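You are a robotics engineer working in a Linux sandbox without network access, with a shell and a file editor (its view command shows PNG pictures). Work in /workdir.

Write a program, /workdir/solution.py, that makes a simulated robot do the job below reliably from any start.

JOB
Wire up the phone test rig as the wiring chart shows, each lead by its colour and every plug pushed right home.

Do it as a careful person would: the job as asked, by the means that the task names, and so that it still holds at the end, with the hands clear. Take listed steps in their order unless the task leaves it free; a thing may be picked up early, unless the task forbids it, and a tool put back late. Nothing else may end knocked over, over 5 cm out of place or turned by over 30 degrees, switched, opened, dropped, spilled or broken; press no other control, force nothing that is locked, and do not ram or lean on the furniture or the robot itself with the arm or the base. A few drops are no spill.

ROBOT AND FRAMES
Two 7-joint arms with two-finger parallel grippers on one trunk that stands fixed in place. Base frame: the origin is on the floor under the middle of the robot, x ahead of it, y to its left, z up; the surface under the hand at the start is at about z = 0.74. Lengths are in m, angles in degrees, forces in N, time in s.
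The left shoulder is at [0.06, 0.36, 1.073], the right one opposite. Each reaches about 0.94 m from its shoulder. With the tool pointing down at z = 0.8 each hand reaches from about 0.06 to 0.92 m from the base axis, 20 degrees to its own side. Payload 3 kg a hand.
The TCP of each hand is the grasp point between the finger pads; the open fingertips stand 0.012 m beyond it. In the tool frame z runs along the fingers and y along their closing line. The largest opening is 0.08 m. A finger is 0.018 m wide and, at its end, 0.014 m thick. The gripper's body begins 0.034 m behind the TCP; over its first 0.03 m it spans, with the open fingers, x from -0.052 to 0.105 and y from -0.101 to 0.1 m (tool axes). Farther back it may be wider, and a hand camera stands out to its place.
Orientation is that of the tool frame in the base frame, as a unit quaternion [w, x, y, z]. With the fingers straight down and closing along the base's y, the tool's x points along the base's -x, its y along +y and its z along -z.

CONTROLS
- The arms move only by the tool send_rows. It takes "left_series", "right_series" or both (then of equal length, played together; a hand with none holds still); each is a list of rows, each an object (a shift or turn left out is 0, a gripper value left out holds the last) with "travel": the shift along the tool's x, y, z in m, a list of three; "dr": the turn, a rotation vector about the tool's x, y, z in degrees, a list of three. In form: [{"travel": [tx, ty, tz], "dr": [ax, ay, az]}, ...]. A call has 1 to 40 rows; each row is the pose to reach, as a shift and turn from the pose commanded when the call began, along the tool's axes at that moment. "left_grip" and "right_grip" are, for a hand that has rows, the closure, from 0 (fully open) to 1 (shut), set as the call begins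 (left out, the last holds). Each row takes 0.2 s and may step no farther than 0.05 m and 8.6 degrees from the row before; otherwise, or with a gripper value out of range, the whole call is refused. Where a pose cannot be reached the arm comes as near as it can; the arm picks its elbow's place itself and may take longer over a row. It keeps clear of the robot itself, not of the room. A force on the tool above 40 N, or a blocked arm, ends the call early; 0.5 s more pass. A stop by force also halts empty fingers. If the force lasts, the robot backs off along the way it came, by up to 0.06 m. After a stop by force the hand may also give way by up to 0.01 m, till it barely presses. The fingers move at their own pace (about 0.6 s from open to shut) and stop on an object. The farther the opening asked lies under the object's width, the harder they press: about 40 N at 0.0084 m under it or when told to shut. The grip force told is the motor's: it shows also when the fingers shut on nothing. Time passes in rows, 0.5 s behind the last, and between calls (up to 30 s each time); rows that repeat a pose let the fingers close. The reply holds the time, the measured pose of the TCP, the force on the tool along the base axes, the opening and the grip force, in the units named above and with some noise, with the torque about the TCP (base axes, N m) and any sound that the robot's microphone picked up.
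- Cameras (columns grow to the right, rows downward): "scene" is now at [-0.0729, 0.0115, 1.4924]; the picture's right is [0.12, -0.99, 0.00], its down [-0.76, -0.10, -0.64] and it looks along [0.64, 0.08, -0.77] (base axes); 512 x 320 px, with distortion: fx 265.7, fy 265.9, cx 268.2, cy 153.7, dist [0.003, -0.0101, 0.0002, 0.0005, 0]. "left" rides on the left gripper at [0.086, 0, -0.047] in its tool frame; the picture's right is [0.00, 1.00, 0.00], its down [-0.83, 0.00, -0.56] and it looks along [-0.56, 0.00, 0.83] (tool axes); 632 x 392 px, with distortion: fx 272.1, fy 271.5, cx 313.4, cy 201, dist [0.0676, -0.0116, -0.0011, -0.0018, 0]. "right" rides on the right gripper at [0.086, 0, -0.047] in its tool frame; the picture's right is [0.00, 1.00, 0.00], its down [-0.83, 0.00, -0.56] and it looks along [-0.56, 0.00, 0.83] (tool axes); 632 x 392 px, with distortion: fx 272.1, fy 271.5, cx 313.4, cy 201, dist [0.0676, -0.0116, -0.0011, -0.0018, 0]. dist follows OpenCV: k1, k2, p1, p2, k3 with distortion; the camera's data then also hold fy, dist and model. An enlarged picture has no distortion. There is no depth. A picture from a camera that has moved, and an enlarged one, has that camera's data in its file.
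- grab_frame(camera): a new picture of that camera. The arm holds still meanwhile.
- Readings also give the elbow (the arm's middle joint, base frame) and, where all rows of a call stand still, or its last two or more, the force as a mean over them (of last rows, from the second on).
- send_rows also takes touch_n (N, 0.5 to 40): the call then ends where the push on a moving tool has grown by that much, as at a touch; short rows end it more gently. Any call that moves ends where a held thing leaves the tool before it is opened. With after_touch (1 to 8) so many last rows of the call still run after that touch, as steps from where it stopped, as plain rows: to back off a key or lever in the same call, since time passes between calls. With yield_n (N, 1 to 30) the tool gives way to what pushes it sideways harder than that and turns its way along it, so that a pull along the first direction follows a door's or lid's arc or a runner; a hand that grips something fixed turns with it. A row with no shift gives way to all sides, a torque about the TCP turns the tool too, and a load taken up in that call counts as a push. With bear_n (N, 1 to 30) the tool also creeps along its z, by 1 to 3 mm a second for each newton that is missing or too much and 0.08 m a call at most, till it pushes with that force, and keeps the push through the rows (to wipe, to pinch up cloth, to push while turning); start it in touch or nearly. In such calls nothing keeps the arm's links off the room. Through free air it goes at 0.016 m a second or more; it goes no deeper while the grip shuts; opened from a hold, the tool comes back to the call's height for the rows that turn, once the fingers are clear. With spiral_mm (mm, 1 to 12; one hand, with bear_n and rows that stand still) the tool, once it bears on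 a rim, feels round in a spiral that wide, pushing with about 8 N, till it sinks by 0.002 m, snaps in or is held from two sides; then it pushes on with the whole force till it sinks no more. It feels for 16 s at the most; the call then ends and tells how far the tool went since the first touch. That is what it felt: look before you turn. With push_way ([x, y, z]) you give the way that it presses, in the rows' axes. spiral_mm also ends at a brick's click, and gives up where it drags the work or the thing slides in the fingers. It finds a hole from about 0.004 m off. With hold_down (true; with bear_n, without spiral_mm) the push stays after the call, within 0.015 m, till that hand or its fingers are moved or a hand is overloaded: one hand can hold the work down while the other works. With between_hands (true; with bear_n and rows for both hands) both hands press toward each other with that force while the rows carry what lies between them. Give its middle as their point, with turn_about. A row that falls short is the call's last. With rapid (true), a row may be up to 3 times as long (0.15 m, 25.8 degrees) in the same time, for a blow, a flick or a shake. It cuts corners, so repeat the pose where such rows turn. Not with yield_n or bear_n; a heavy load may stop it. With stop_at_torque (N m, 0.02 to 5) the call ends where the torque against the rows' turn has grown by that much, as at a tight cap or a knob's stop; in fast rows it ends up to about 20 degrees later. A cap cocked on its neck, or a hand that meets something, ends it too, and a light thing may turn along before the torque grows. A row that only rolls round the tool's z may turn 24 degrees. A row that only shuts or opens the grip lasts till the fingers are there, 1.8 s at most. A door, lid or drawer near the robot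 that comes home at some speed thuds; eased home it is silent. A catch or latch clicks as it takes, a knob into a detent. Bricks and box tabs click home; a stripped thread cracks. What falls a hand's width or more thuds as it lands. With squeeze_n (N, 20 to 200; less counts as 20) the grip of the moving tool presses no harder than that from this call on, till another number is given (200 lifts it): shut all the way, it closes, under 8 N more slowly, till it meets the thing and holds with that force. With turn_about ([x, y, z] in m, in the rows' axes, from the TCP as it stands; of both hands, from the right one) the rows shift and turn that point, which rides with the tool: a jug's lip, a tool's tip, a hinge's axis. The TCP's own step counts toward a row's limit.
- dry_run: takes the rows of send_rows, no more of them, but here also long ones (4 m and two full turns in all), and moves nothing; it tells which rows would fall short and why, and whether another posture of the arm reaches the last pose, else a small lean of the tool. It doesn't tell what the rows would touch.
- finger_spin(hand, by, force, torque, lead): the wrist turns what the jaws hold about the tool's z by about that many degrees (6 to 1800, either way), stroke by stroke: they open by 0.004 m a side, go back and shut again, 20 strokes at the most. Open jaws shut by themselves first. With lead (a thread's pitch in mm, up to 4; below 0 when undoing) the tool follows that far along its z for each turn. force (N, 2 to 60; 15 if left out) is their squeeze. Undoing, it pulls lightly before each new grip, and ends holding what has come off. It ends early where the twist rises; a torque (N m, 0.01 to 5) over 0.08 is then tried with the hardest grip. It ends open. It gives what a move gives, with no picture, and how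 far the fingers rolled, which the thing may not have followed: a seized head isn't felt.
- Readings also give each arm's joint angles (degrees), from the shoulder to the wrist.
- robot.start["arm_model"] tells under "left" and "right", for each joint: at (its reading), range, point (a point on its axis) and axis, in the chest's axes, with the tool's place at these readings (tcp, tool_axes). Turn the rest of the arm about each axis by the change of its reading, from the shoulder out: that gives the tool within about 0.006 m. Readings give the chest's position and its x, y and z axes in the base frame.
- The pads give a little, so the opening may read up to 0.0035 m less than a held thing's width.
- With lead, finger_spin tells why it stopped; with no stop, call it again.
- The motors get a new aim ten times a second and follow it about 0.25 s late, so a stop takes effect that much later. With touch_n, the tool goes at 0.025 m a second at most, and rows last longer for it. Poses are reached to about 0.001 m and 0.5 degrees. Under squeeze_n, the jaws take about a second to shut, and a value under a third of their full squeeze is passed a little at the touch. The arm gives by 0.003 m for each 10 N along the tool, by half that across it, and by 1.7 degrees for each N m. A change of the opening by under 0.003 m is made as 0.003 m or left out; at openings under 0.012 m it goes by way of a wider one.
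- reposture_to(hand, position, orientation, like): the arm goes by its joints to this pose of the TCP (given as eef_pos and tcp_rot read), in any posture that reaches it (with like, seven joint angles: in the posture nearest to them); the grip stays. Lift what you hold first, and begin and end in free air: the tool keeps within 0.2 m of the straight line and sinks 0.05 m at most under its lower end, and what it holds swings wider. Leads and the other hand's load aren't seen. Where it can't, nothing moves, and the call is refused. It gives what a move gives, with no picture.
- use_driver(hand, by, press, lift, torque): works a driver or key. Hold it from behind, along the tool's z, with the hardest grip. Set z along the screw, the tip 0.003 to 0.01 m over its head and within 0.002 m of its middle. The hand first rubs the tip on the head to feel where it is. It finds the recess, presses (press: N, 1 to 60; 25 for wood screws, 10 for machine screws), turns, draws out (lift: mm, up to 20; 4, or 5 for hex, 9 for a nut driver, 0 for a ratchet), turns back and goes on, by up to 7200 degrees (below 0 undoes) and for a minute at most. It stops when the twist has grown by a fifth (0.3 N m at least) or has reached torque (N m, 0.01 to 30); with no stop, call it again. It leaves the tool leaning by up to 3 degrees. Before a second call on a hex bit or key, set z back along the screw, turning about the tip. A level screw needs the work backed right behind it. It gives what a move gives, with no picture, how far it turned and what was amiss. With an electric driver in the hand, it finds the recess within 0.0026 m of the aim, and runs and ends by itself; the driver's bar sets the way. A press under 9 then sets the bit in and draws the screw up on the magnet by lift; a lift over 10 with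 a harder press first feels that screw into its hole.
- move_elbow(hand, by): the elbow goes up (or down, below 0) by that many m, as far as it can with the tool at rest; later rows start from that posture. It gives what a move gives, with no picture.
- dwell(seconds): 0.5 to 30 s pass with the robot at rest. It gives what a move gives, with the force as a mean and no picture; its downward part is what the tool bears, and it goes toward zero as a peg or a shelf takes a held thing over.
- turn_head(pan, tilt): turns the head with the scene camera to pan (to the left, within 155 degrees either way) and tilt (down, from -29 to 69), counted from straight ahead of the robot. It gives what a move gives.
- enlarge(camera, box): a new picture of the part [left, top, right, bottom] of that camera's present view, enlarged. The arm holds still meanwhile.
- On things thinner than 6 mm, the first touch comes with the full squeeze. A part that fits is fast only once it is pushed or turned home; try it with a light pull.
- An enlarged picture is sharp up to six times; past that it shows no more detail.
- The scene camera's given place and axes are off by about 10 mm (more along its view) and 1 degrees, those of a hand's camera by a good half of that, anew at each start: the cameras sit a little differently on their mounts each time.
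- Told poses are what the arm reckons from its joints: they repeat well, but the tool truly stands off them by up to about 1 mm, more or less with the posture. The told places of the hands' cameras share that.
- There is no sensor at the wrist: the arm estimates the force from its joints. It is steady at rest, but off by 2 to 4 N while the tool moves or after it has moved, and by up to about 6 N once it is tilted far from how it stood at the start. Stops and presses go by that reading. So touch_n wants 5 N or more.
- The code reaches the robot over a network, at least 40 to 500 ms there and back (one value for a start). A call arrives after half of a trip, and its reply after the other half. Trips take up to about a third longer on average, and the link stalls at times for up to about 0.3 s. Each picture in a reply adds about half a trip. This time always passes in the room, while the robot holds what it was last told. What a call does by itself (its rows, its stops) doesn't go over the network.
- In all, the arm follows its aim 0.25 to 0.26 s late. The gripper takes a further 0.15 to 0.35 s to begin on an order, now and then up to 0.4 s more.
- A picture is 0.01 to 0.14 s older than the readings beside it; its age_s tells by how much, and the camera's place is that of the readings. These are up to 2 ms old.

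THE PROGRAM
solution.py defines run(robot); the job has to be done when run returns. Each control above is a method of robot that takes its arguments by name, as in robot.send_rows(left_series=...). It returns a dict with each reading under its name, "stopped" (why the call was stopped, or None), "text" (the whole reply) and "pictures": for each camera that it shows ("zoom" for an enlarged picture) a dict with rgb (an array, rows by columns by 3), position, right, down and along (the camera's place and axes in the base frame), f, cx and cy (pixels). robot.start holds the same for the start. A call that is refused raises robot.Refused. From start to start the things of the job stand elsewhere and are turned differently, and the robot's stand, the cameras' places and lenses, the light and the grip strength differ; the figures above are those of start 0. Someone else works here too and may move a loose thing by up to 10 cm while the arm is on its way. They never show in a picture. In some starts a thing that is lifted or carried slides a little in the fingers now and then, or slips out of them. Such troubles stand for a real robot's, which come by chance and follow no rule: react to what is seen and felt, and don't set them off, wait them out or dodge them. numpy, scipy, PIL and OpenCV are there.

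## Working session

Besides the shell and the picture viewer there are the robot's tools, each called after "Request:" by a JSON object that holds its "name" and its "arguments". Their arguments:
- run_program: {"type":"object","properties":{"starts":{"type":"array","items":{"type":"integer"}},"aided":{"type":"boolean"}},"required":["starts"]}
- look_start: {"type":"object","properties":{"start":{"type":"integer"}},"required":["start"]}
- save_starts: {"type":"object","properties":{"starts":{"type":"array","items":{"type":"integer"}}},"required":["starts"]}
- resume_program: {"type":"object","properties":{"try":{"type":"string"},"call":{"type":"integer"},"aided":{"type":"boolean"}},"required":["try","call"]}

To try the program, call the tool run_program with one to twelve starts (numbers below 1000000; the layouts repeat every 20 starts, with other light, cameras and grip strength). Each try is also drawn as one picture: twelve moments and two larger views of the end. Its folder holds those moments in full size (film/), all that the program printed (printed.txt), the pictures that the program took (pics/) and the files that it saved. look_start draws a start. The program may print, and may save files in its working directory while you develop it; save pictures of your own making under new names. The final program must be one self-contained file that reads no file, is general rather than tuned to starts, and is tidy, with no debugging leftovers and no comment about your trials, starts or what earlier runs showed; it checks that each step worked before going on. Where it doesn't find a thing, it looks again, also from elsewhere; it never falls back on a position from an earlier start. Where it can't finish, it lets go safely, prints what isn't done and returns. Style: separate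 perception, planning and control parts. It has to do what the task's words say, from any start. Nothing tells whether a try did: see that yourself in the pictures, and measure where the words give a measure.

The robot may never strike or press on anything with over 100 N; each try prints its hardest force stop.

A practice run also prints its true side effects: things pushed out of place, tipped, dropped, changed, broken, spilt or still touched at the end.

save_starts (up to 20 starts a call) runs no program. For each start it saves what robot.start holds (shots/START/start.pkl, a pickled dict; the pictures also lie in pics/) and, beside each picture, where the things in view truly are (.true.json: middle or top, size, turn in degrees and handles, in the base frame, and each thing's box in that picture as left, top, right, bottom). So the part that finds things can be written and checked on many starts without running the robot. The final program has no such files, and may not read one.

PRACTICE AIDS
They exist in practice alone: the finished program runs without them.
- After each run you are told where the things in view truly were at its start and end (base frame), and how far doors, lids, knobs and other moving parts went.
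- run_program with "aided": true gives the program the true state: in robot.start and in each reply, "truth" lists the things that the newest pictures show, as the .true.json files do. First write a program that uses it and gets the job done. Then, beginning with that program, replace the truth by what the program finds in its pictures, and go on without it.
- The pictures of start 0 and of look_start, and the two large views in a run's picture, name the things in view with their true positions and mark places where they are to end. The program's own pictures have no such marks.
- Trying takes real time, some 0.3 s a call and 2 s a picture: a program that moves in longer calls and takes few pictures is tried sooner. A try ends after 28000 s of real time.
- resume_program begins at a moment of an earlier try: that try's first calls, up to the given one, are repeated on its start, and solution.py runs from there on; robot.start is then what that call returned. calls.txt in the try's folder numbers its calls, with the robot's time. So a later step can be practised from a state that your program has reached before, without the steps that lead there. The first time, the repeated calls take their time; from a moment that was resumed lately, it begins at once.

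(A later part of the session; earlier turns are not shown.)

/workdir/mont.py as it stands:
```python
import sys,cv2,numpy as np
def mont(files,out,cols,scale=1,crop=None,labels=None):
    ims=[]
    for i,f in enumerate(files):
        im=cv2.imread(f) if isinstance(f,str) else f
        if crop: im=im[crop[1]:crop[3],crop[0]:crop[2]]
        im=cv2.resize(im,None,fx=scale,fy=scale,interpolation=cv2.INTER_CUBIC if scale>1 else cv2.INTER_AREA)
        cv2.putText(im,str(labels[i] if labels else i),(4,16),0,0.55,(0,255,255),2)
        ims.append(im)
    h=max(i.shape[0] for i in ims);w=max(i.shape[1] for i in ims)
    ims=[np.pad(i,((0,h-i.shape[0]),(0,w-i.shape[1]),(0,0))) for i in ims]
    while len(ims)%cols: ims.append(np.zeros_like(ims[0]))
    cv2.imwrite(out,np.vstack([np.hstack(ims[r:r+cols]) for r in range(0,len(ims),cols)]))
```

```bash
cd /workdir; ls runs/008_start2 runs/008_start2/pics | head -30; cat runs/008_start1/calls.txt | cut -c1-200; cat runs/008_start1/out.txt; cut -c1-230 runs/008_start2/out.txt | head -150
```

```text
runs/008_start2:
calls.txt
film
film.png
log.pkl
out.txt
pics
printed.txt
solution.py

runs/008_start2/pics:
000_left.json
000_left.png
000_right.json
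000_right.png
000_scene.json
000_scene.png
003_scene.json
003_scene.png
004_zoom.json
004_zoom.png
006_zoom.json
006_zoom.png
009_zoom.json
009_zoom.png
011_zoom.json
011_zoom.png
014_zoom.json
014_zoom.png
016_zoom.json
1 2.6 s send_rows
2 6.2 s send_rows
3 6.3 s grab_frame
4 6.5 s enlarge
5 10.7 s send_rows
6 10.8 s enlarge
7 13.3 s send_rows
8 13.5 s enlarge
9 16.1 s send_rows
10 16.3 s enlarge
11 19.8 s send_rows
12 19.9 s enlarge
13 22.4 s send_rows
6s c4 p1 chart least=0.6289 margin=0.1768
22s c13 p5 finished cpu=0.6667
4s c4 p1 chart least=0.5528 margin=0.3424
19s c14 p6 cal mount=[ 0.0055 -0.0008  0.0017 -0.0014 -0.0032 -0.003 ] n=30 med=0.1388 worst=0.3509 ends=[ 0.6054  0.3609  0.7761  0.6057  0.0843  0.7761  0.606  -0.2204  0.776 ]
27s c16 p7 survey bulky=[([-0.08 ,  0.486,  0.546])]
27s c16 p7 finds colour=blue plugs=[('usb', ([0.486, 0.317]), 6.0, 0.82), ('usb', ([0.482, 0.372]), 6.0, 0.68)]
27s c16 p7 finds colour=red plugs=[('banana', ([0.499, 0.168]), -30.0, 0.85), ('banana', ([0.475, 0.118]), -30.0, 0.83), ('banana', ([0.41 , 0.215]), -36.0, 0.5)]
27s c16 p7 finds colour=black plugs=[('banana', ([0.59 , 0.231]), 6.0, 0.78), ('banana', ([0.587, 0.285]), 6.0, 0.74), ('banana', ([0.514, 0.579]), -174.0, 0.31)]
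27s c17 p8 plug plug=Plug(colour='black', kind='banana', front=([0.5858, 0.2854, 0.7454]), yaw=(3.7292307692307816), score=0.8438793513281105)
27s c17 p8 grasp k=3 grasp=(24, (0.019799999999999998), np.int64(0))
30s c19 p9 hover d=[-0.2157 -0.6536  0.    ] yaw=0.01846 q=0.7022
34s c21 p9 gripped gap=0.0099 force=[0.4 0.6 2.1] err=[-0.6719  0.6794  0.    ]
36s c24 p10 hold shift=[-1.9  0.2  0.5] q=0.6828 up=0.1342 pitch=-0.25 edge=0.8319
36s c24 p10 socket score=0.6379 shift=[ 0.      0.1614 -0.115 ]
40s c26 p10 push lead=-10.5 at=[-11.3   0.    0.1] tip=3.719 push=3 f=[-3.3  0.9  0.2] heard=None
41s c27 p10 push lead=-7 at=[-9.7  0.2 -0.1] tip=5.319 push=6.9 f=[-7.2  1.3  0.2] heard=None
42s c28 p10 push lead=-3.5 at=[-5.9  0.2 -0. ] tip=9.119 push=8.6 f=[-8.9  1.5 -0.1] heard=None
43s c29 p10 push lead=8.674e-16 at=[-4.8  0.   0.3] tip=10.22 push=14.5 f=[-14.8   2.7   0.2] heard=None
44s c30 p10   >> stopped=None heard=snap
44s c30 p10 push lead=3.5 at=[-1.4  0.1  0.3] tip=13.62 push=15.5 f=[-15.8   3.5   0. ] heard=snap
50s c35 p11 survey bulky=[([-0.08 ,  0.486,  0.546])]
50s c35 p11 finds colour=blue plugs=[('usb', ([0.486, 0.317]), 6.0, 0.82), ('usb', ([0.482, 0.372]), 6.0, 0.67)]
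50s c35 p11 finds colour=red plugs=[('banana', ([0.501, 0.167]), -30.0, 0.85), ('banana', ([0.475, 0.118]), -30.0, 0.83), ('banana', ([0.396, 0.221]), 156.0, 0.49)]
50s c35 p11 finds colour=black plugs=[('banana', ([0.584, 0.229]), 18.0, 0.78), ('banana', ([0.399, 0.211]), 156.0, 0.56)]
50s c36 p12 plug plug=Plug(colour='red', kind='banana', front=([0.4743, 0.1203, 0.7454]), yaw=(-28.15384615384616), score=0.889508191424714)
50s c36 p12 grasp k=4 grasp=(16, (0.019799999999999998), np.int64(33))
50s c37 p13 plug plug=Plug(colour='blue', kind='usb', front=([0.4869, 0.3166, 0.7445]), yaw=(4.015384615384619), score=0.9222482907588665)
50s c37 p13 grasp k=1 grasp=(24, (0.0249), np.int64(0))
54s c39 p14 hover d=[-0.4819 -0.4656  0.    ] yaw=0.1108 q=0.8493
57s c41 p14 gripped gap=0.0149 force=[ 0.2  0.3 -0.5] err=[0.0289 0.3746 0.3   ]
60s c44 p15 hold shift=[ 0.745  -0.05   -0.8542] q=0.7336 up=-0.7034 pitch=0.5 edge=0.9921
60s c44 p15 socket score=0.7815 shift=[ 0.      0.2202 -0.2748]
63s c46 p15 push lead=-4.7 at=[-6.8 -0.   0.3] tip=2.435 push=3.5 f=[-3.1  1.6 -0.8] heard=None
64s c47 p15 push lead=-1.2 at=[-5.1 -0.1  0.4] tip=4.135 push=12.1 f=[-11.7   3.6  -0.1] heard=None
65s c48 p15 push lead=2.3 at=[-2.7 -0.1  0.3] tip=6.535 push=13.6 f=[-13.2   3.1  -1.1] heard=None
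66s c49 p15   >> stopped=None heard=snap
66s c49 p15 push lead=5.8 at=[ 0.3348 -0.3325  0.2853] tip=9.535 push=17.1 f=[-16.7   4.2   0.3] heard=snap
73s c54 p16 survey bulky=[([-0.08 ,  0.486,  0.546])]
73s c54 p16 finds colour=blue plugs=[('phone', ([0.493, 0.397]), 48.0, 0.6), ('phone', ([0.434, 0.216]), -138.0, 0.48)]
73s c54 p16 finds colour=red plugs=[('banana', ([0.501, 0.166]), -30.0, 0.85), ('banana', ([0.475, 0.118]), -30.0, 0.83), ('banana', ([0.394, 0.222]), 156.0, 0.5)]
73s c54 p16 finds colour=black plugs=[('banana', ([0.584, 0.229]), 18.0, 0.79), ('banana', ([0.488, 0.201]), -168.0, 0.47)]
73s c55 p17 plug plug=Plug(colour='red', kind='banana', front=([0.4744, 0.1203, 0.7454]), yaw=(-28.19999999999999), score=0.8887015673620461)
73s c55 p17 grasp k=4 grasp=(16, (0.019799999999999998), np.int64(44))
73s c56 p18 plug plug=Plug(colour='blue', kind='phone', front=([0.4937, 0.3987, 0.744 ]), yaw=(46.892307692307696), score=0.8804233687361317)
73s c56 p18 grasp k=0 grasp=(16, (0.0219), np.int64(0))
76s c58 p19 hover d=[-0.2418 -0.231   0.    ] yaw=-0.1015 q=0.8724
80s c60 p19 gripped gap=0.0119 force=[ 0.3  0.6 -0.6] err=[ 0.2458 -0.1989  0.2   ]
83s c63 p20 hold shift=[-0.36   -0.0333  0.1458] q=0.8134 up=0.01591 pitch=0 edge=0.9898
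83s c63 p20 socket score=0.8559 shift=[ 0.      0.2504 -0.2848]
86s c65 p20 push lead=-2.2 at=[-4.8 -0.5  0.1] tip=1.861 push=7.7 f=[-7.1  1.6  0. ] heard=None
87s c66 p20 push lead=1.3 at=[-2.8 -0.1  0.5] tip=3.861 push=11.3 f=[-10.7   1.2   0.5] heard=None
88s c67 p20   >> stopped=None heard=snap
88s c67 p20 push lead=4.8 at=[ 0.2607 -0.2131  0.2608] tip=6.961 push=13.6 f=[-13.    1.2   0.8] heard=snap
94s c72 p21 survey bulky=[([-0.08 ,  0.486,  0.547])]
94s c72 p21 finds colour=red plugs=[('banana', ([0.501, 0.166]), -30.0, 0.86), ('banana', ([0.475, 0.118]), -30.0, 0.84)]
94s c72 p21 finds colour=black plugs=[('banana', ([0.584, 0.228]), 18.0, 0.79), ('banana', ([0.487, 0.2  ]), -168.0, 0.46)]
94s c73 p22 plug plug=Plug(colour='red', kind='banana', front=([0.4744, 0.12  , 0.7454]), yaw=(-28.15384615384616), score=0.8935524857820139)
94s c73 p22 grasp k=4 grasp=(16, (0.019799999999999998), np.int64(31))
94s c74 p23 plug plug=Plug(colour='black', kind='banana', front=([0.5832, 0.2295, 0.7454]), yaw=(19.47692307692307), score=0.8474423977834938)
94s c74 p23 grasp k=5 grasp=(28, (0.019799999999999998), np.int64(0))
98s c76 p24 hover d=[ 0.3893 -0.1276  0.    ] yaw=-0.01846 q=0.7394
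101s c78 p24 gripped gap=0.0096 force=[ 0.4  0.5 -1.1] err=[-0.1078  0.3193  0.2   ]
104s c81 p25 hold shift=[ 1.105   0.3783 -0.6042] q=0.6435 up=-0.4795 pitch=1 edge=0.9957
104s c81 p25 socket score=0.6172 shift=[ 0.     -0.2101 -0.0386]
108s c83 p25 push lead=-10.5 at=[-10.3   0.1   0.3] tip=4.683 push=2.3 f=[-1.4  2.7 -1.2] heard=None
109s c84 p25 push lead=-7 at=[-7.3  0.1  0.3] tip=7.683 push=3.6 f=[-2.7  3.1 -0.9] heard=None
110s c85 p25 push lead=-3.5 at=[-5.   0.2  0.1] tip=9.983 push=6 f=[-5.1  3.5 -0.9] heard=None
111s c86 p25 push lead=8.674e-16 at=[-2.8  0.1  0.4] tip=12.18 push=8.7 f=[-7.8  4.4 -1.1] heard=None
112s c87 p25   >> stopped=None heard=snap
112s c87 p25 push lead=3.5 at=[0.1828 0.0796 0.2621] tip=15.18 push=9.6 f=[-8.7  4.2 -1.3] heard=snap
119s c92 p26 survey bulky=[([-0.08 ,  0.486,  0.546])]
119s c92 p26 finds colour=red plugs=[('banana', ([0.505, 0.153]), -12.0, 0.81), ('banana', ([0.475, 0.118]), -30.0, 0.8), ('banana', ([0.453, 0.163]), -30.0, 0.47)]
119s c93 p27 plug plug=Plug(colour='red', kind='banana', front=([0.4747, 0.1208, 0.7454]), yaw=(-27.230769230769226), score=0.8980714265411422)
119s c93 p27 grasp k=4 grasp=(16, (0.019799999999999998), np.int64(86))
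119s c94 p28 plug plug=Plug(colour='red', kind='banana', front=([0.5044, 0.153 , 0.7454]), yaw=(-14.003076923076918), score=0.9011604170460673)
119s c94 p28 grasp k=2 grasp=(24, (0.019799999999999998), np.int64(71))
119s c95 p29 plug plug=Plug(colour='red', kind='banana', front=([0.4521, 0.1702, 0.7454]), yaw=(-25.71692307692308), score=0.42269401246556165)
119s c95 p29 shift plan=(([0.3654, 0.1723, 0.7545]), ([0.3267, 0.1008, 0.757 ]))
124s c98 p29 pinched gap=0.0023
131s c102 p30 survey bulky=[([-0.08 ,  0.486,  0.546])]
131s c102 p30 finds colour=red plugs=[('banana', ([0.445, 0.123]), 18.0, 0.86), ('banana', ([0.493, 0.154]), 0.0, 0.84)]
131s c103 p31 plug plug=Plug(colour='red', kind='banana', front=([0.445 , 0.1229, 0.7454]), yaw=(17.667692307692306), score=0.8904887547436551)
131s c103 p31 grasp k=4 grasp=(16, (0.019799999999999998), np.int64(71))
131s c104 p32 plug plug=Plug(colour='red', kind='banana', front=([0.4923, 0.154 , 0.7454]), yaw=(-1.3384615384615302), score=0.8430100343692938)
131s c104 p32 grasp k=2 grasp=(24, (0.019799999999999998), np.int64(101))
131s c104 p32 shift plan=(([0.3984, 0.1077, 0.7545]), ([0.3787, 0.2029, 0.757 ]))
137s c107 p32 pinched gap=0.0013
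144s c111 p33 survey bulky=[([-0.08 ,  0.486,  0.548])]
144s c111 p33 finds colour=red plugs=[('banana', ([0.43 , 0.232]), 42.0, 0.87), ('banana', ([0.476, 0.149]), -12.0, 0.78), ('banana', ([0.384, 0.186]), 36.0, 0.43)]
144s c112 p34 plug plug=Plug(colour='red', kind='banana', front=([0.476 , 0.1514, 0.7454]), yaw=(-8.14153846153846), score=0.8342936131460427)
144s c112 p34 grasp k=4 grasp=(16, (0.019799999999999998), np.int64(6))
147s c114 p35 hover d=[-0.2937 -0.8311  0.    ] yaw=-0.12 q=0.8408
150s c116 p35 gripped gap=0.0096 force=[0.4 1.9 7.5] err=[ 0.5 -0.2  2.4]
153s c119 p36 hold shift=[ 5.  -0.2 -5. ] q=0.5188 up=-5.025 pitch=2.75 edge=0.5651
153s c119 p36 socket score=0.3015 shift=[ 0.     -0.4746 -0.0583]
157s c122 p36 MISHAP what=the red plug didn't go into the meter IN+ socket
162s c126 p37 survey bulky=[([-0.08 ,  0.486,  0.548])]
162s c126 p37 finds colour=red plugs=[('banana', ([0.437, 0.237]), 54.0, 0.86), ('banana', ([0.479, 0.141]), -6.0, 0.78), ('banana', ([0.382, 0.17 ]), 60.0, 0.48)]
162s c127 p38 plug plug=Plug(colour='red', kind='banana', front=([0.4794, 0.1412, 0.7454]), yaw=(-7.781538461538446), score=0.809769878099656)
162s c127 p38 grasp k=4 grasp=(16, (0.019799999999999998), np.int64(69))
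162s c128 p39 plug plug=Plug(colour='red', kind='banana', front=([0.4371, 0.236 , 0.7454]), yaw=(51.78461538461539), score=0.9007911178571938)
162s c128 p39 grasp k=2 grasp=(24, (0.019799999999999998), np.int64(0))
167s c130 p40 hover d=[-0.6031 -0.1415  0.    ] yaw=0 q=0.8825
170s c132 p40 gripped gap=0.0096 force=[-2.2  0.1  2.5] err=[0.1885 0.3541 0.    ]
174s c135 p41 hold shift=[-2.3 -0.2 -0.1] q=0.7749 up=-0.5576 pitch=0.75 edge=0.9642
174s c135 p41 socket score=0.5983 shift=[ 0.     -0.5275 -0.0737]
177s c137 p41 push lead=-10.5 at=[-10.5   0.    0.1] tip=4.539 push=0.6 f=[-0.5 -0.4 -2.1] heard=None
178s c138 p41 push lead=-7 at=[-9.1 -0.3  0.3] tip=5.939 push=4.8 f=[-4.7 -0.2 -0.8] heard=None
179s c139 p41 push lead=-3.5 at=[-5.9 -0.2  0.5] tip=9.139 push=5.9 f=[-5.8 -0.8 -0.4] heard=None
180s c140 p41 push lead=8.674e-16 at=[-3.9 -0.1  0.4] tip=11.14 push=12.8 f=[-12.7   1.1   1.4] heard=None
182s c141 p41 push lead=3.5 at=[-2.9 -0.2  0.2] tip=12.14 push=18.4 f=[-18.3   1.4   2.4] heard=None
183s c142 p41   >> stopped=None heard=snap
183s c142 p41 push lead=7 at=[ 0.2387 -0.0614 -0.409 ] tip=15.24 push=16.3 f=[-16.2   0.7  -0.1] heard=snap
189s c147 p42 survey bulky=[([-0.08 ,  0.485,  0.547])]
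189s c147 p42 finds colour=red plugs=[('banana', ([0.479, 0.141]), -6.0, 0.78), ('banana', ([0.477, 0.224]), -18.0, 0.43)]
189s c148 p43 plug plug=Plug(colour='red', kind='banana', front=([0.4797, 0.1413, 0.7454]), yaw=(-7.910769230769233), score=0.810456106374955)
189s c148 p43 grasp k=4 grasp=(16, (0.019799999999999998), np.int64(72))
189s c149 p44 plug plug=Plug(colour='red', kind='banana', front=([0.4813, 0.2226, 0.7454]), yaw=(-10.236923076923063), score=0.32430401569992834)
189s c149 p44 shift plan=(([0.4218, 0.1659, 0.7545]), ([0.3887, 0.1913, 0.757 ]))
196s c152 p44 pinched gap=0.0026
204s c156 p45 survey bulky=[([-0.08 ,  0.486,  0.548])]
204s c156 p45 finds colour=red plugs=[('banana', ([0.454, 0.152]), -54.0, 0.87), ('banana', ([0.43 , 0.263]), -84.0, 0.33)]
204s c157 p46 plug plug=Plug(colour='red', kind='banana', front=([0.4537, 0.1546, 0.7454]), yaw=(-53.30769230769231), score=0.8981894943220375)
204s c157 p46 grasp k=4 grasp=(16, (0.019799999999999998), np.int64(0))
206s c159 p47 hover d=[ 0.7 -2.7  0. ] yaw=-2.003 q=0.6243
210s c161 p47 gripped gap=0.0096 force=[0.9 0.7 0.6] err=[-0.2014  0.057  -0.2   ]
213s c164 p48 hold shift=[-1.5  0.1  4.6] q=0.6868 up=4.122 pitch=-7 edge=0.8825
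213s c164 p48 socket score=0.624 shift=[ 0.     -0.4689 -0.1129]
218s c167 p48 MISHAP what=the red plug didn't go into the meter IN+ socket
223s c171 p49 survey bulky=[([-0.08 ,  0.485,  0.547])]
223s c171 p49 finds colour=red plugs=[('banana', ([0.453, 0.149]), -60.0, 0.87), ('banana', ([0.428, 0.28 ]), 138.0, 0.45)]
223s c172 p50 plug plug=Plug(colour='red', kind='banana', front=([0.4525, 0.1505, 0.7454]), yaw=(-61.13538461538462), score=0.8996634575826882)
223s c172 p50 grasp k=4 grasp=(16, (0.019799999999999998), np.int64(0))
226s c174 p51 hover d=[-0.5595 -1.1264  0.    ] yaw=-2.806 q=0.5949
230s c176 p51 gripped gap=0.0099 force=[0.7 1.  0.1] err=[ 0.3244 -0.0535 -0.3   ]
233s c179 p52 hold shift=[ 0.87   -0.7317  0.45  ] q=0.3355 up=0.759 pitch=0.25 edge=0.6858
238s c182 p52 MISHAP what=the red plug didn't go into the meter IN+ socket
243s c186 p53 survey bulky=[([-0.079,  0.485,  0.547])]
243s c186 p53 finds colour=red plugs=[('banana', ([0.452, 0.146]), -66.0, 0.86), ('banana', ([0.431, 0.274]), 144.0, 0.46)]
243s c187 p54 plug plug=Plug(colour='red', kind='banana', front=([0.4516, 0.1479, 0.7454]), yaw=(-64.90153846153846), score=0.8988805673587957)
243s c187 p54 grasp k=4 grasp=(16, (0.019799999999999998), np.int64(0))
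243s c188 p55 plug plug=Plug(colour='red', kind='banana', front=([0.4282, 0.2857, 0.7454]), yaw=(135.84000000000003), score=0.33324042864664066)
243s c188 p55 shift plan=(([0.4296, 0.1917, 0.7545]), ([0.4087, 0.1779, 0.757 ]))
249s c191 p55 pinched gap=0.002
256s c195 p56 survey bulky=[([-0.08 ,  0.486,  0.547])]
256s c195 p56 finds colour=red plugs=[('banana', ([0.459, 0.142]), -54.0, 0.86), ('banana', ([0.426, 0.27 ]), 144.0, 0.45)]
256s c196 p57 plug plug=Plug(colour='red', kind='banana', front=([0.4587, 0.144 , 0.7454]), yaw=(-52.246153846153845), score=0.8989906123770764)
256s c196 p57 grasp k=4 grasp=(16, (0.019799999999999998), np.int64(0))
259s c198 p58 hover d=[-0.4 -1.4  0. ] yaw=-4.237 q=0.582
262s c200 p58 gripped gap=0.0099 force=[ 1.   1.  -0.5] err=[-0.   1.5 -0.3]
266s c203 p59 hold shift=[-2.4 -0.9  1.6] q=0.3378 up=0.7639 pitch=-0.5 edge=0.7227
271s c206 p59 MISHAP what=the red plug didn't go into the meter IN+ socket
```

View /workdir/runs/008_start2/film.png

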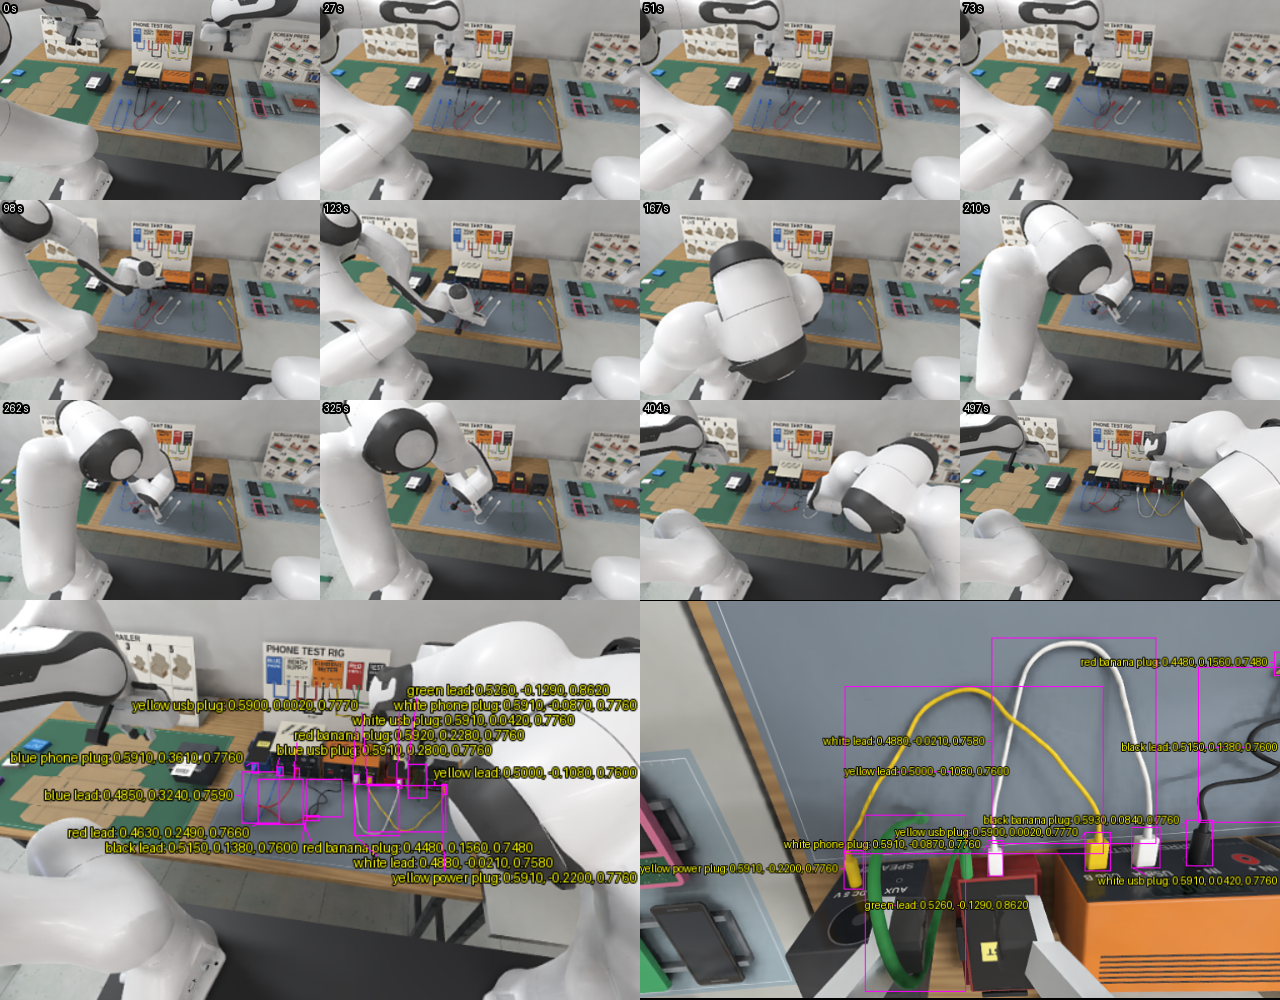

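```bash
cd /workdir && cut -c1-200 runs/008_start2/out.txt | sed -n '150,400p' | grep -v -E 'finds|survey' | grep -n -E 'c(3[0-9][0-9]|2[4-9][0-9]) ' | cut -d: -f2- | sed 's/Plug(colour=//; s/np.int64//; s/99999999[0-9]*//'
```

```text
318s c242 p70 hold shift=[ 0.49   -0.17    0.2708] q=0.3338 up=0.4451 pitch=0 edge=0.7754
323s c245 p70 MISHAP what=the red plug didn't go into the meter IN+ socket
344s c265 p81 cal mount=[ 0.0003  0.002  -0.0022  0.0022  0.0066  0.0062] n=28 med=0.226 worst=0.3652 ends=[ 0.6043  0.36    0.7758  0.6045  0.0848  0.7758  0.6047 -0.22    0.7759]
352s c268 p83 plug plug='yellow', kind='power', front=([ 0.5833, -0.2561,  0.7454]), yaw=(27.230769230769226), score=0.8909368515014648)
352s c268 p83 grasp k=11 grasp=(28, (0.0197), (0))
355s c270 p84 hover d=[-0.1857  0.7111  0.    ] yaw=-0.2769 q=0.8921
359s c272 p84 gripped gap=0.0092 force=[ 1.2 -1.1  1. ] err=[0.264  0.1059 0.    ]
361s c275 p85 hold shift=[-1.3  0.9  0.1] q=0.7823 up=-0.09473 pitch=0.5 edge=0.9957
361s c275 p85 socket score=0.8835 shift=[ 0.      0.1838 -0.1775]
365s c277 p85 push lead=-5 at=[-5.9  0.2  0.2] tip=3.616 push=3.4 f=[-2.6 -0.5  0.5] heard=None
366s c278 p85 push lead=-1.5 at=[-4.3  0.1 -0.1] tip=5.216 push=8.4 f=[-7.6 -1.8  1.6] heard=None
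367s c279 p85 push lead=2 at=[-2.8 -0.2 -0. ] tip=6.716 push=14 f=[-13.2  -0.7   1.9] heard=None
368s c280 p85 push lead=5.5 at=[-1.084   0.0861 -0.4305] tip=8.416 push=24.8 f=[-24.   -2.8  -2.6] heard=None
369s c281 p85   >> stopped=stopped in row 3 (right hand): the force on the tool passed its limit at 91 N (the readings are from after the stop); the commanded pose is now the measured one heard=snap
369s c281 p85 push lead=8.567 at=[ 2.4 -0.2  1.1] tip=11.92 push=5.5 f=[-4.7  0.5  4.6] heard=snap
376s c287 p87 plug plug='white', kind='usb', front=([0.5509, 0.0725, 0.7445]), yaw=(-25.089230769230767), score=0.8313295821804972)
376s c287 p87 grasp k=6 grasp=(20, (0.0249), (6))
380s c289 p88 hover d=[0.2347 0.4418 0.    ] yaw=-0.2308 q=0.8561
383s c291 p88 gripped gap=0.0145 force=[6.7 0.7 9.6] err=[3.6 0.  4. ]
386s c294 p89 hold shift=[-3.6  1.3 -4. ] q=0.5099 up=-3.992 pitch=-4.75 edge=0.7994
386s c294 p89 socket score=0.6897 shift=[ 0.      0.8162 -0.1037]
390s c296 p89 push lead=-4.7 at=[-6.7  0.5 -0.3] tip=2.475 push=8.6 f=[-8.2 -1.5  2.2] heard=None
391s c297 p89 push lead=-1.2 at=[-6.5  0.4 -0.2] tip=2.675 push=16.8 f=[-16.4  -3.4   4.1] heard=None
392s c298 p89 push lead=2.3 at=[-1.8  0.6 -0.2] tip=7.375 push=14 f=[-13.6  -1.7   3.7] heard=None
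393s c299 p89   >> stopped=None heard=snap
393s c299 p89 push lead=5.8 at=[ 0.1754  0.5112 -0.2515] tip=9.375 push=16.8 f=[-16.4  -3.5   4.5] heard=snap
400s c305 p91 plug plug='green', kind='audio', front=([ 0.534 , -0.0529,  0.7454]), yaw=(4.532307692307683), score=0.9060028436310897)
400s c305 p91 grasp k=9 grasp=(16, (0.0197), (0))
402s c307 p92 hover d=[-0.291   0.6071  0.    ] yaw=0.09231 q=0.8809
405s c309 p92 gripped gap=0.0092 force=[ 0.6 -1.6  0.6] err=[ 0.6627 -0.0867  0.1   ]
408s c312 p93 hold shift=[-1.8  1.2  0.7] q=0.6433 up=0.008043 pitch=0.25 edge=0.9946
408s c312 p93 socket score=0.8329 shift=[ 0.      0.7711 -0.0482]
411s c314 p93 push lead=-9.5 at=[-10.1   0.1   0.2] tip=3.861 push=2.7 f=[-2.5 -2.1 -0.1] heard=None
412s c315 p93 push lead=-6 at=[-7.2 -0.1 -0. ] tip=6.761 push=4.4 f=[-4.2 -3.2  0.4] heard=None
413s c316 p93 push lead=-2.5 at=[-5.  -0.   0.2] tip=8.961 push=7 f=[-6.8 -3.2  1.7] heard=None
414s c317 p93 push lead=1 at=[-3.7  0.1 -0.2] tip=10.26 push=13.5 f=[-13.3  -5.    5.4] heard=None
415s c318 p93 push lead=4.5 at=[-0.4394 -0.0478 -0.1323] tip=13.56 push=14.5 f=[-14.3  -3.7   4.4] heard=None
416s c319 p93   >> stopped=None heard=snap
416s c319 p93 push lead=8 at=[1.5 0.1 0.1] tip=15.46 push=20.7 f=[-20.5  -4.8   5.7] heard=snap
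422s c325 p95 plug plug='green', kind='audio', front=([ 0.5648, -0.1107,  0.7454]), yaw=(26.36307692307693), score=0.792904879854981)
422s c325 p95 grasp k=10 grasp=(28, (0.023140493061118414), (22))
422s c326 p96 plug plug='white', kind='phone', front=([ 0.5554, -0.0013,  0.744 ]), yaw=(-11.778461538461528), score=0.8892176616008465)
422s c326 p96 grasp k=8 grasp=(16, (0.0219), (0))
425s c328 p97 hover d=[0.1659 0.2464 0.    ] yaw=-0.1385 q=0.8648
428s c330 p97 gripped gap=0.0119 force=[1.1 0.  0.8] err=[0.1205 0.4946 0.    ]
431s c333 p98 hold shift=[-0.235   0.8833  0.4583] q=0.5831 up=0.3651 pitch=0.5 edge=0.9996
431s c333 p98 socket score=0.8441 shift=[0.     0.3805 0.0131]
434s c335 p98 push lead=-2.2 at=[-3.8  0.1 -0.2] tip=2.892 push=7.2 f=[-6.1 -1.1  1.8] heard=None
435s c336 p98 push lead=1.3 at=[-1.6  0.  -0.1] tip=5.092 push=10 f=[-8.9 -1.3  2.7] heard=None
436s c337 p98   >> stopped=None heard=snap
436s c337 p98 push lead=4.8 at=[0.1919 0.2465 0.2576] tip=6.892 push=14 f=[-12.9  -2.3   2.9] heard=snap
442s c343 p100 plug plug='green', kind='audio', front=([ 0.565 , -0.1107,  0.7454]), yaw=(26.926153846153852), score=0.7825318835247198)
442s c343 p100 grasp k=10 grasp=(28, (0.023140493061118414), (5))
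446s c345 p101 hover d=[-0.4976  0.5343  0.    ] yaw=-0.2308 q=0.9037
449s c347 p101 gripped gap=0.0096 force=[ 2.5 -1.   1.1] err=[-0.2307 -0.3605  0.4   ]
451s c350 p102 hold shift=[ 0.755   0.9417 -0.075 ] q=0.6272 up=0.03155 pitch=10.25 edge=0.6084
451s c350 p102 socket score=0.2206 shift=[0.     0.494  0.2604]
456s c353 p102 MISHAP what=the green plug didn't go into the speaker AUX socket
461s c358 p104 plug plug='green', kind='audio', front=([ 0.5757, -0.112 ,  0.7454]), yaw=(30.812307692307684), score=0.857525769549714)
461s c358 p104 grasp k=10 grasp=None
461s c359 p105 plug plug='yellow', kind='usb', front=([ 0.5612, -0.2068,  0.7445]), yaw=(0.17538461538461547), score=0.8908401391971746)
461s c359 p105 grasp k=7 grasp=(16, (0.0249), (7))
463s c361 p106 hover d=[-0.0184 -0.1044  0.    ] yaw=-0.3046 q=0.8602
466s c363 p106 gripped gap=0.0149 force=[ 0.4 -1.1  7.8] err=[ 0.4 -1.   2.1]
470s c366 p107 hold shift=[ 9.9  1.3 -5.6] q=0.5971 up=-5.592 pitch=4.75 edge=0.9974
470s c366 p107 socket score=0.7457 shift=[ 0.      0.8629 -0.3156]
473s c368 p107 push lead=-4.7 at=[-4.4  0.6 -0.1] tip=4.771 push=-0.6 f=[ 0.3 -0.2 -0.1] heard=None
474s c369 p107 push lead=-1.2 at=[-2.7  0.5 -0.3] tip=6.471 push=4.6 f=[-4.9 -1.7  1.7] heard=None
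475s c370 p107 push lead=2.3 at=[-1.4  0.2 -0.4] tip=7.771 push=9.1 f=[-9.4 -1.5  2.9] heard=None
476s c371 p107 push lead=5.8 at=[ 0.1706  0.2313 -0.239 ] tip=9.371 push=16.5 f=[-16.8  -2.9   5.3] heard=None
478s c372 p107 push lead=9.3 at=[ 3.   0.3 -1.1] tip=12.17 push=14.8 f=[-15.1  -5.1   1.1] heard=None
479s c373 p107   >> stopped=None heard=snap
479s c373 p107 push lead=12.8 at=[ 4.9  0.3 -1.2] tip=14.07 push=21.6 f=[-21.9  -6.5   3.3] heard=snap
484s c379 p109 plug plug='green', kind='audio', front=([ 0.5774, -0.1115,  0.7454]), yaw=(30.073846153846148), score=0.8134821446689628)
484s c379 p109 grasp k=10 grasp=None
484s c379 p109 shift plan=(([ 0.5364, -0.1346,  0.7545]), ([ 0.4998, -0.1315,  0.757 ]))
490s c382 p109 pinched gap=0.001
494s c385 p109   >> stopped=stopped in row 5 (right hand): the force on the tool passed its limit at 68 N (the readings are from after the stop); the commanded pose is now the measured one heard=None
494s c385 p109 MISHAP what=the right hand fell short (stopped in row 5 (right hand): the force on the tool passed its limit at 68 N (the readings are from after the stop); the commanded pose is now th
497s c387 p109 finished cpu=30.38
```

```bash
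cd /workdir && python3 - <<'E'
from mont import mont
P='runs/008_start2/pics/'
n=[119,164,179,203,242,294,350,366,312]
mont([P+f'{i:03d}_zoom.png' for i in n],'tmp/a.png',3,0.7,labels=n)
n=[(16,'left'),(92,'left'),(126,'left'),(156,'left'),(286,'right'),(324,'right'),(342,'right'),(378,'right')]
import glob
print([f[-14:] for f in sorted(glob.glob(P+'*right.png'))])
mont([P+f'{i:03d}_{s}.png' for i,s in n],'tmp/b.png',2,1.0,labels=[i for i,s in n])
E
```

```text
[ WARN:0@0.009] global loadsave.cpp:275 findDecoder imread_('runs/008_start2/pics/119_zoom.png'): can't open/read file: check file path/integrity
Traceback (most recent call last):
  File "<stdin>", line 4, in <module>
  File "/workdir/mont.py", line 7, in mont
    im=cv2.resize(im,None,fx=scale,fy=scale,interpolation=cv2.INTER_CUBIC if scale>1 else cv2.INTER_AREA)
cv2.error: OpenCV(4.12.0) /io/opencv/modules/imgproc/src/resize.cpp:4208: error: (-215:Assertion failed) !ssize.empty() in function 'resize'
```

View /workdir/tmp/a.png

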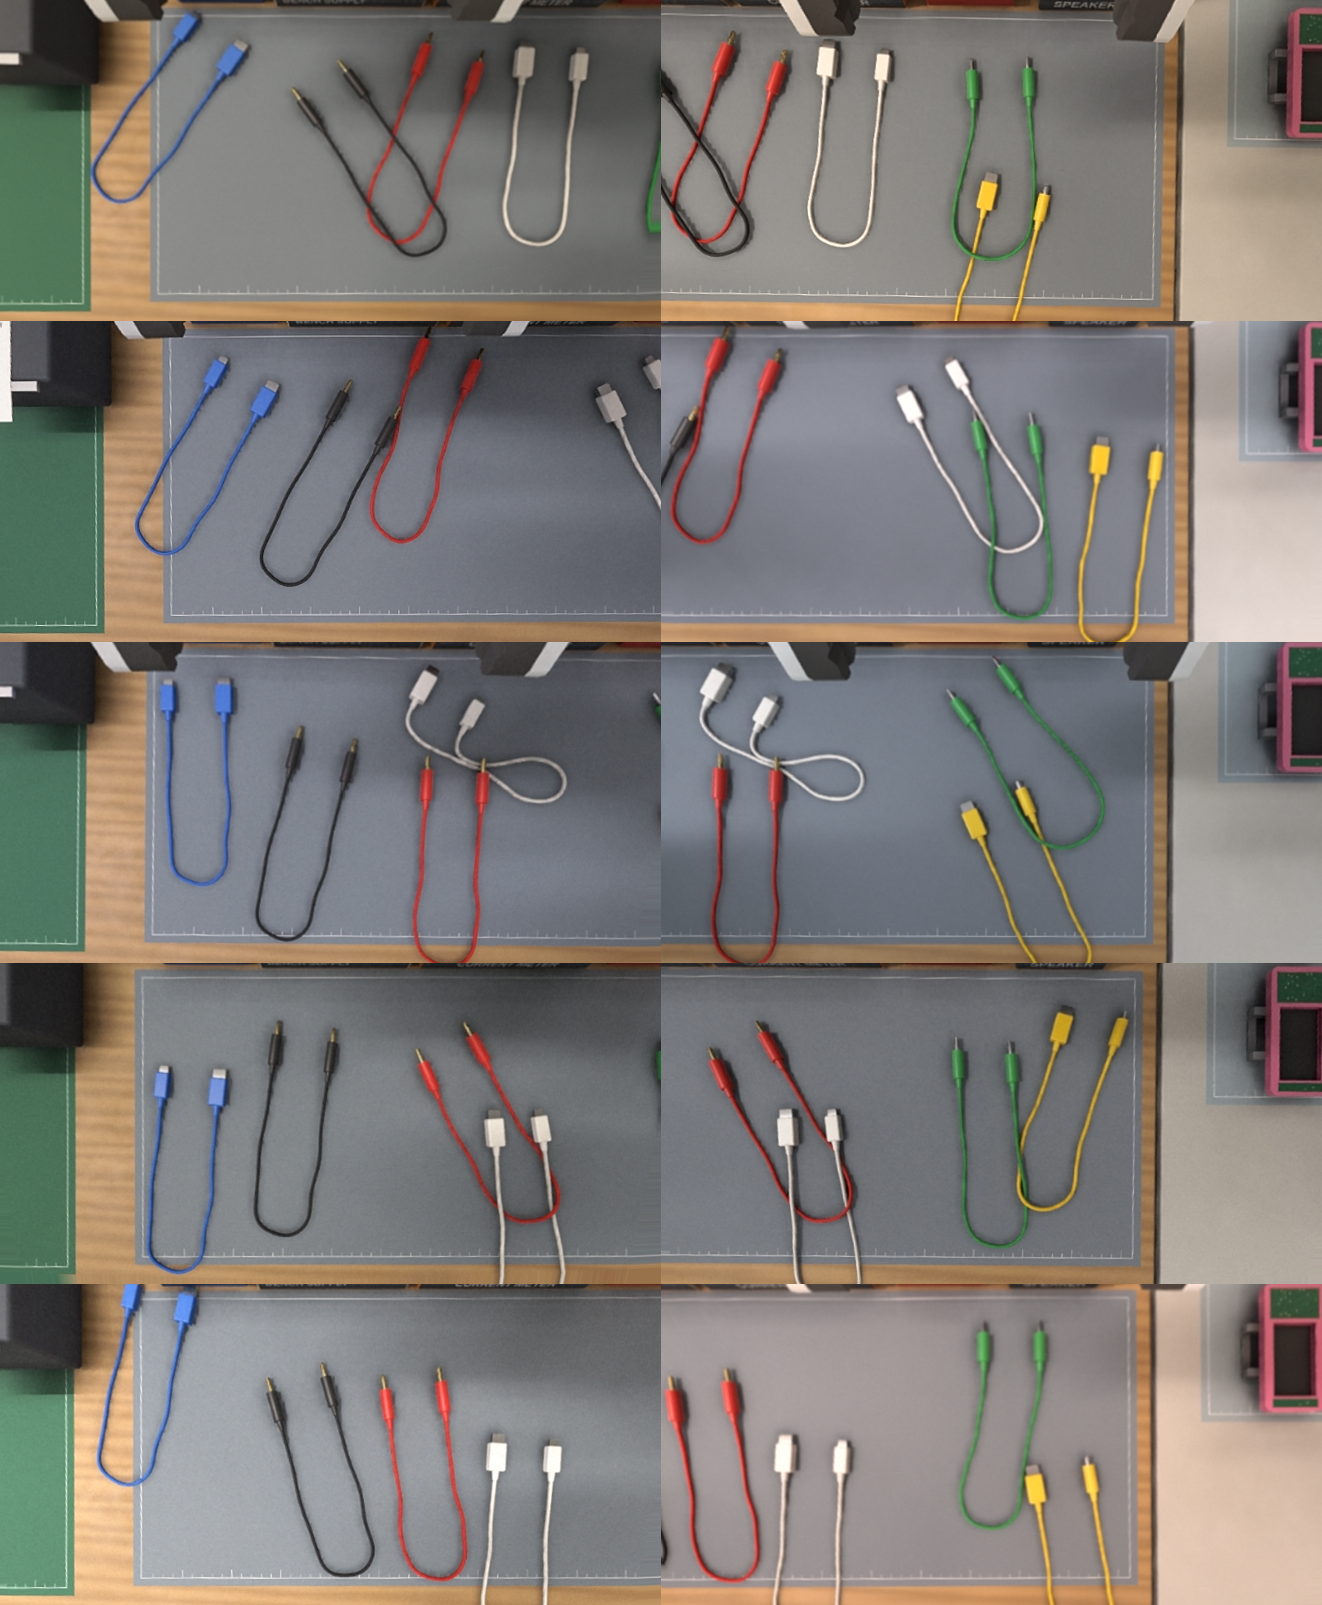

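View /workdir/tmp/b.png

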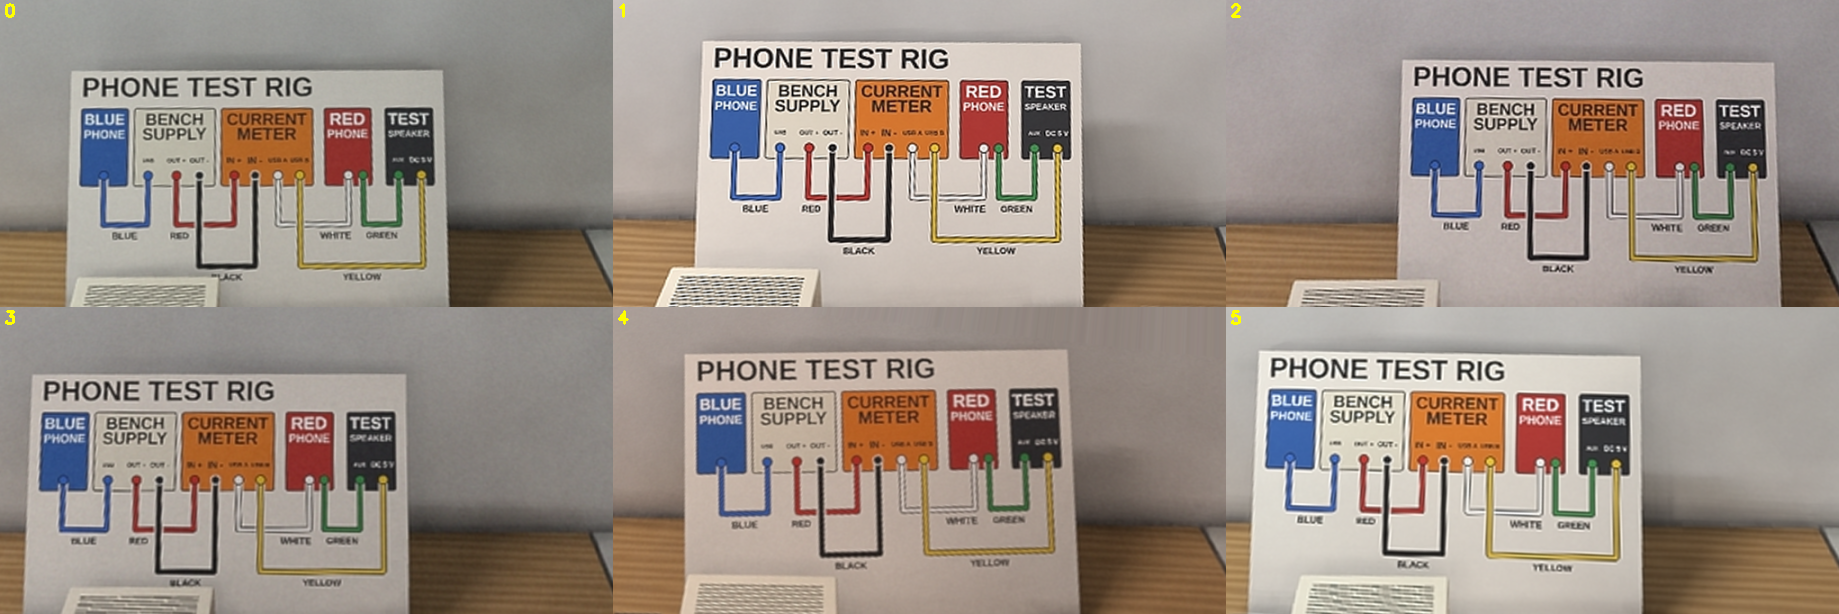

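```bash
cd /workdir && ls runs/008_start2/pics/*.png | xargs -n1 basename | tr '\n' ' '; echo; grep -E 'grab|enlarge' runs/008_start2/calls.txt | wc -l
```

```text
000_left.png 000_right.png 000_scene.png 003_scene.png 004_zoom.png 006_zoom.png 009_zoom.png 011_zoom.png 014_zoom.png 016_zoom.png 019_left.png 020_zoom.png 022_zoom.png 028_zoom.png 042_left.png 043_zoom.png 044_zoom.png 046_zoom.png 052_zoom.png 065_left.png 066_zoom.png 067_zoom.png 069_zoom.png 075_zoom.png 086_left.png 087_zoom.png 088_zoom.png 091_zoom.png 097_zoom.png 110_left.png 111_zoom.png 112_zoom.png 113_zoom.png 122_left.png 123_zoom.png 124_zoom.png 132_left.png 133_zoom.png 136_zoom.png 141_zoom.png 149_left.png 150_zoom.png 151_zoom.png 154_zoom.png 159_zoom.png 173_left.png 174_zoom.png 175_zoom.png 183_left.png 184_zoom.png 186_zoom.png 192_zoom.png 200_left.png 201_zoom.png 203_zoom.png 208_zoom.png 216_left.png 217_zoom.png 218_zoom.png 226_left.png 227_zoom.png 229_zoom.png 235_zoom.png 243_left.png 244_zoom.png 246_zoom.png 251_zoom.png 259_left.png 260_zoom.png 261_zoom.png 269_left.png 270_zoom.png 272_zoom.png 277_zoom.png 285_left.png 286_zoom.png 287_zoom.png 288_zoom.png 289_zoom.png 290_zoom.png 293_zoom.png 295_zoom.png 297_zoom.png 299_zoom.png 302_zoom.png 304_right.png 305_zoom.png 307_zoom.png 312_zoom.png 324_right.png 325_zoom.png 327_zoom.png 333_zoom.png 343_right.png 344_zoom.png 346_zoom.png 352_zoom.png 364_right.png 365_zoom.png 366_zoom.png 368_zoom.png 374_zoom.png 383_right.png 384_zoom.png 386_zoom.png 392_zoom.png 399_right.png 400_zoom.png 401_zoom.png 403_zoom.png 408_zoom.png 421_right.png 422_zoom.png 
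110
```

```bash
cd /workdir && cat > pv.py <<'E'
import sys,glob
from mont import mont
run,out,cols,scale=sys.argv[1],sys.argv[2],int(sys.argv[3]),float(sys.argv[4])
F=[f for f in sorted(glob.glob(f'runs/{run}/pics/*.png'),key=lambda f:int(f.split('/')[-1].split('_')[0])) if '/000_' not in f]
n=[int(a) for a in sys.argv[5:]]
mont([F[i] for i in n],f'tmp/{out}.png',cols,scale,labels=n)
E
python3 pv.py 008_start2 a 3 0.7 36 48 52 59 70 89 102 107 93;  python3 pv.py 008_start2 b 2 1 7 26 37 45 86 94 99 108
```

```text
(no output)
```

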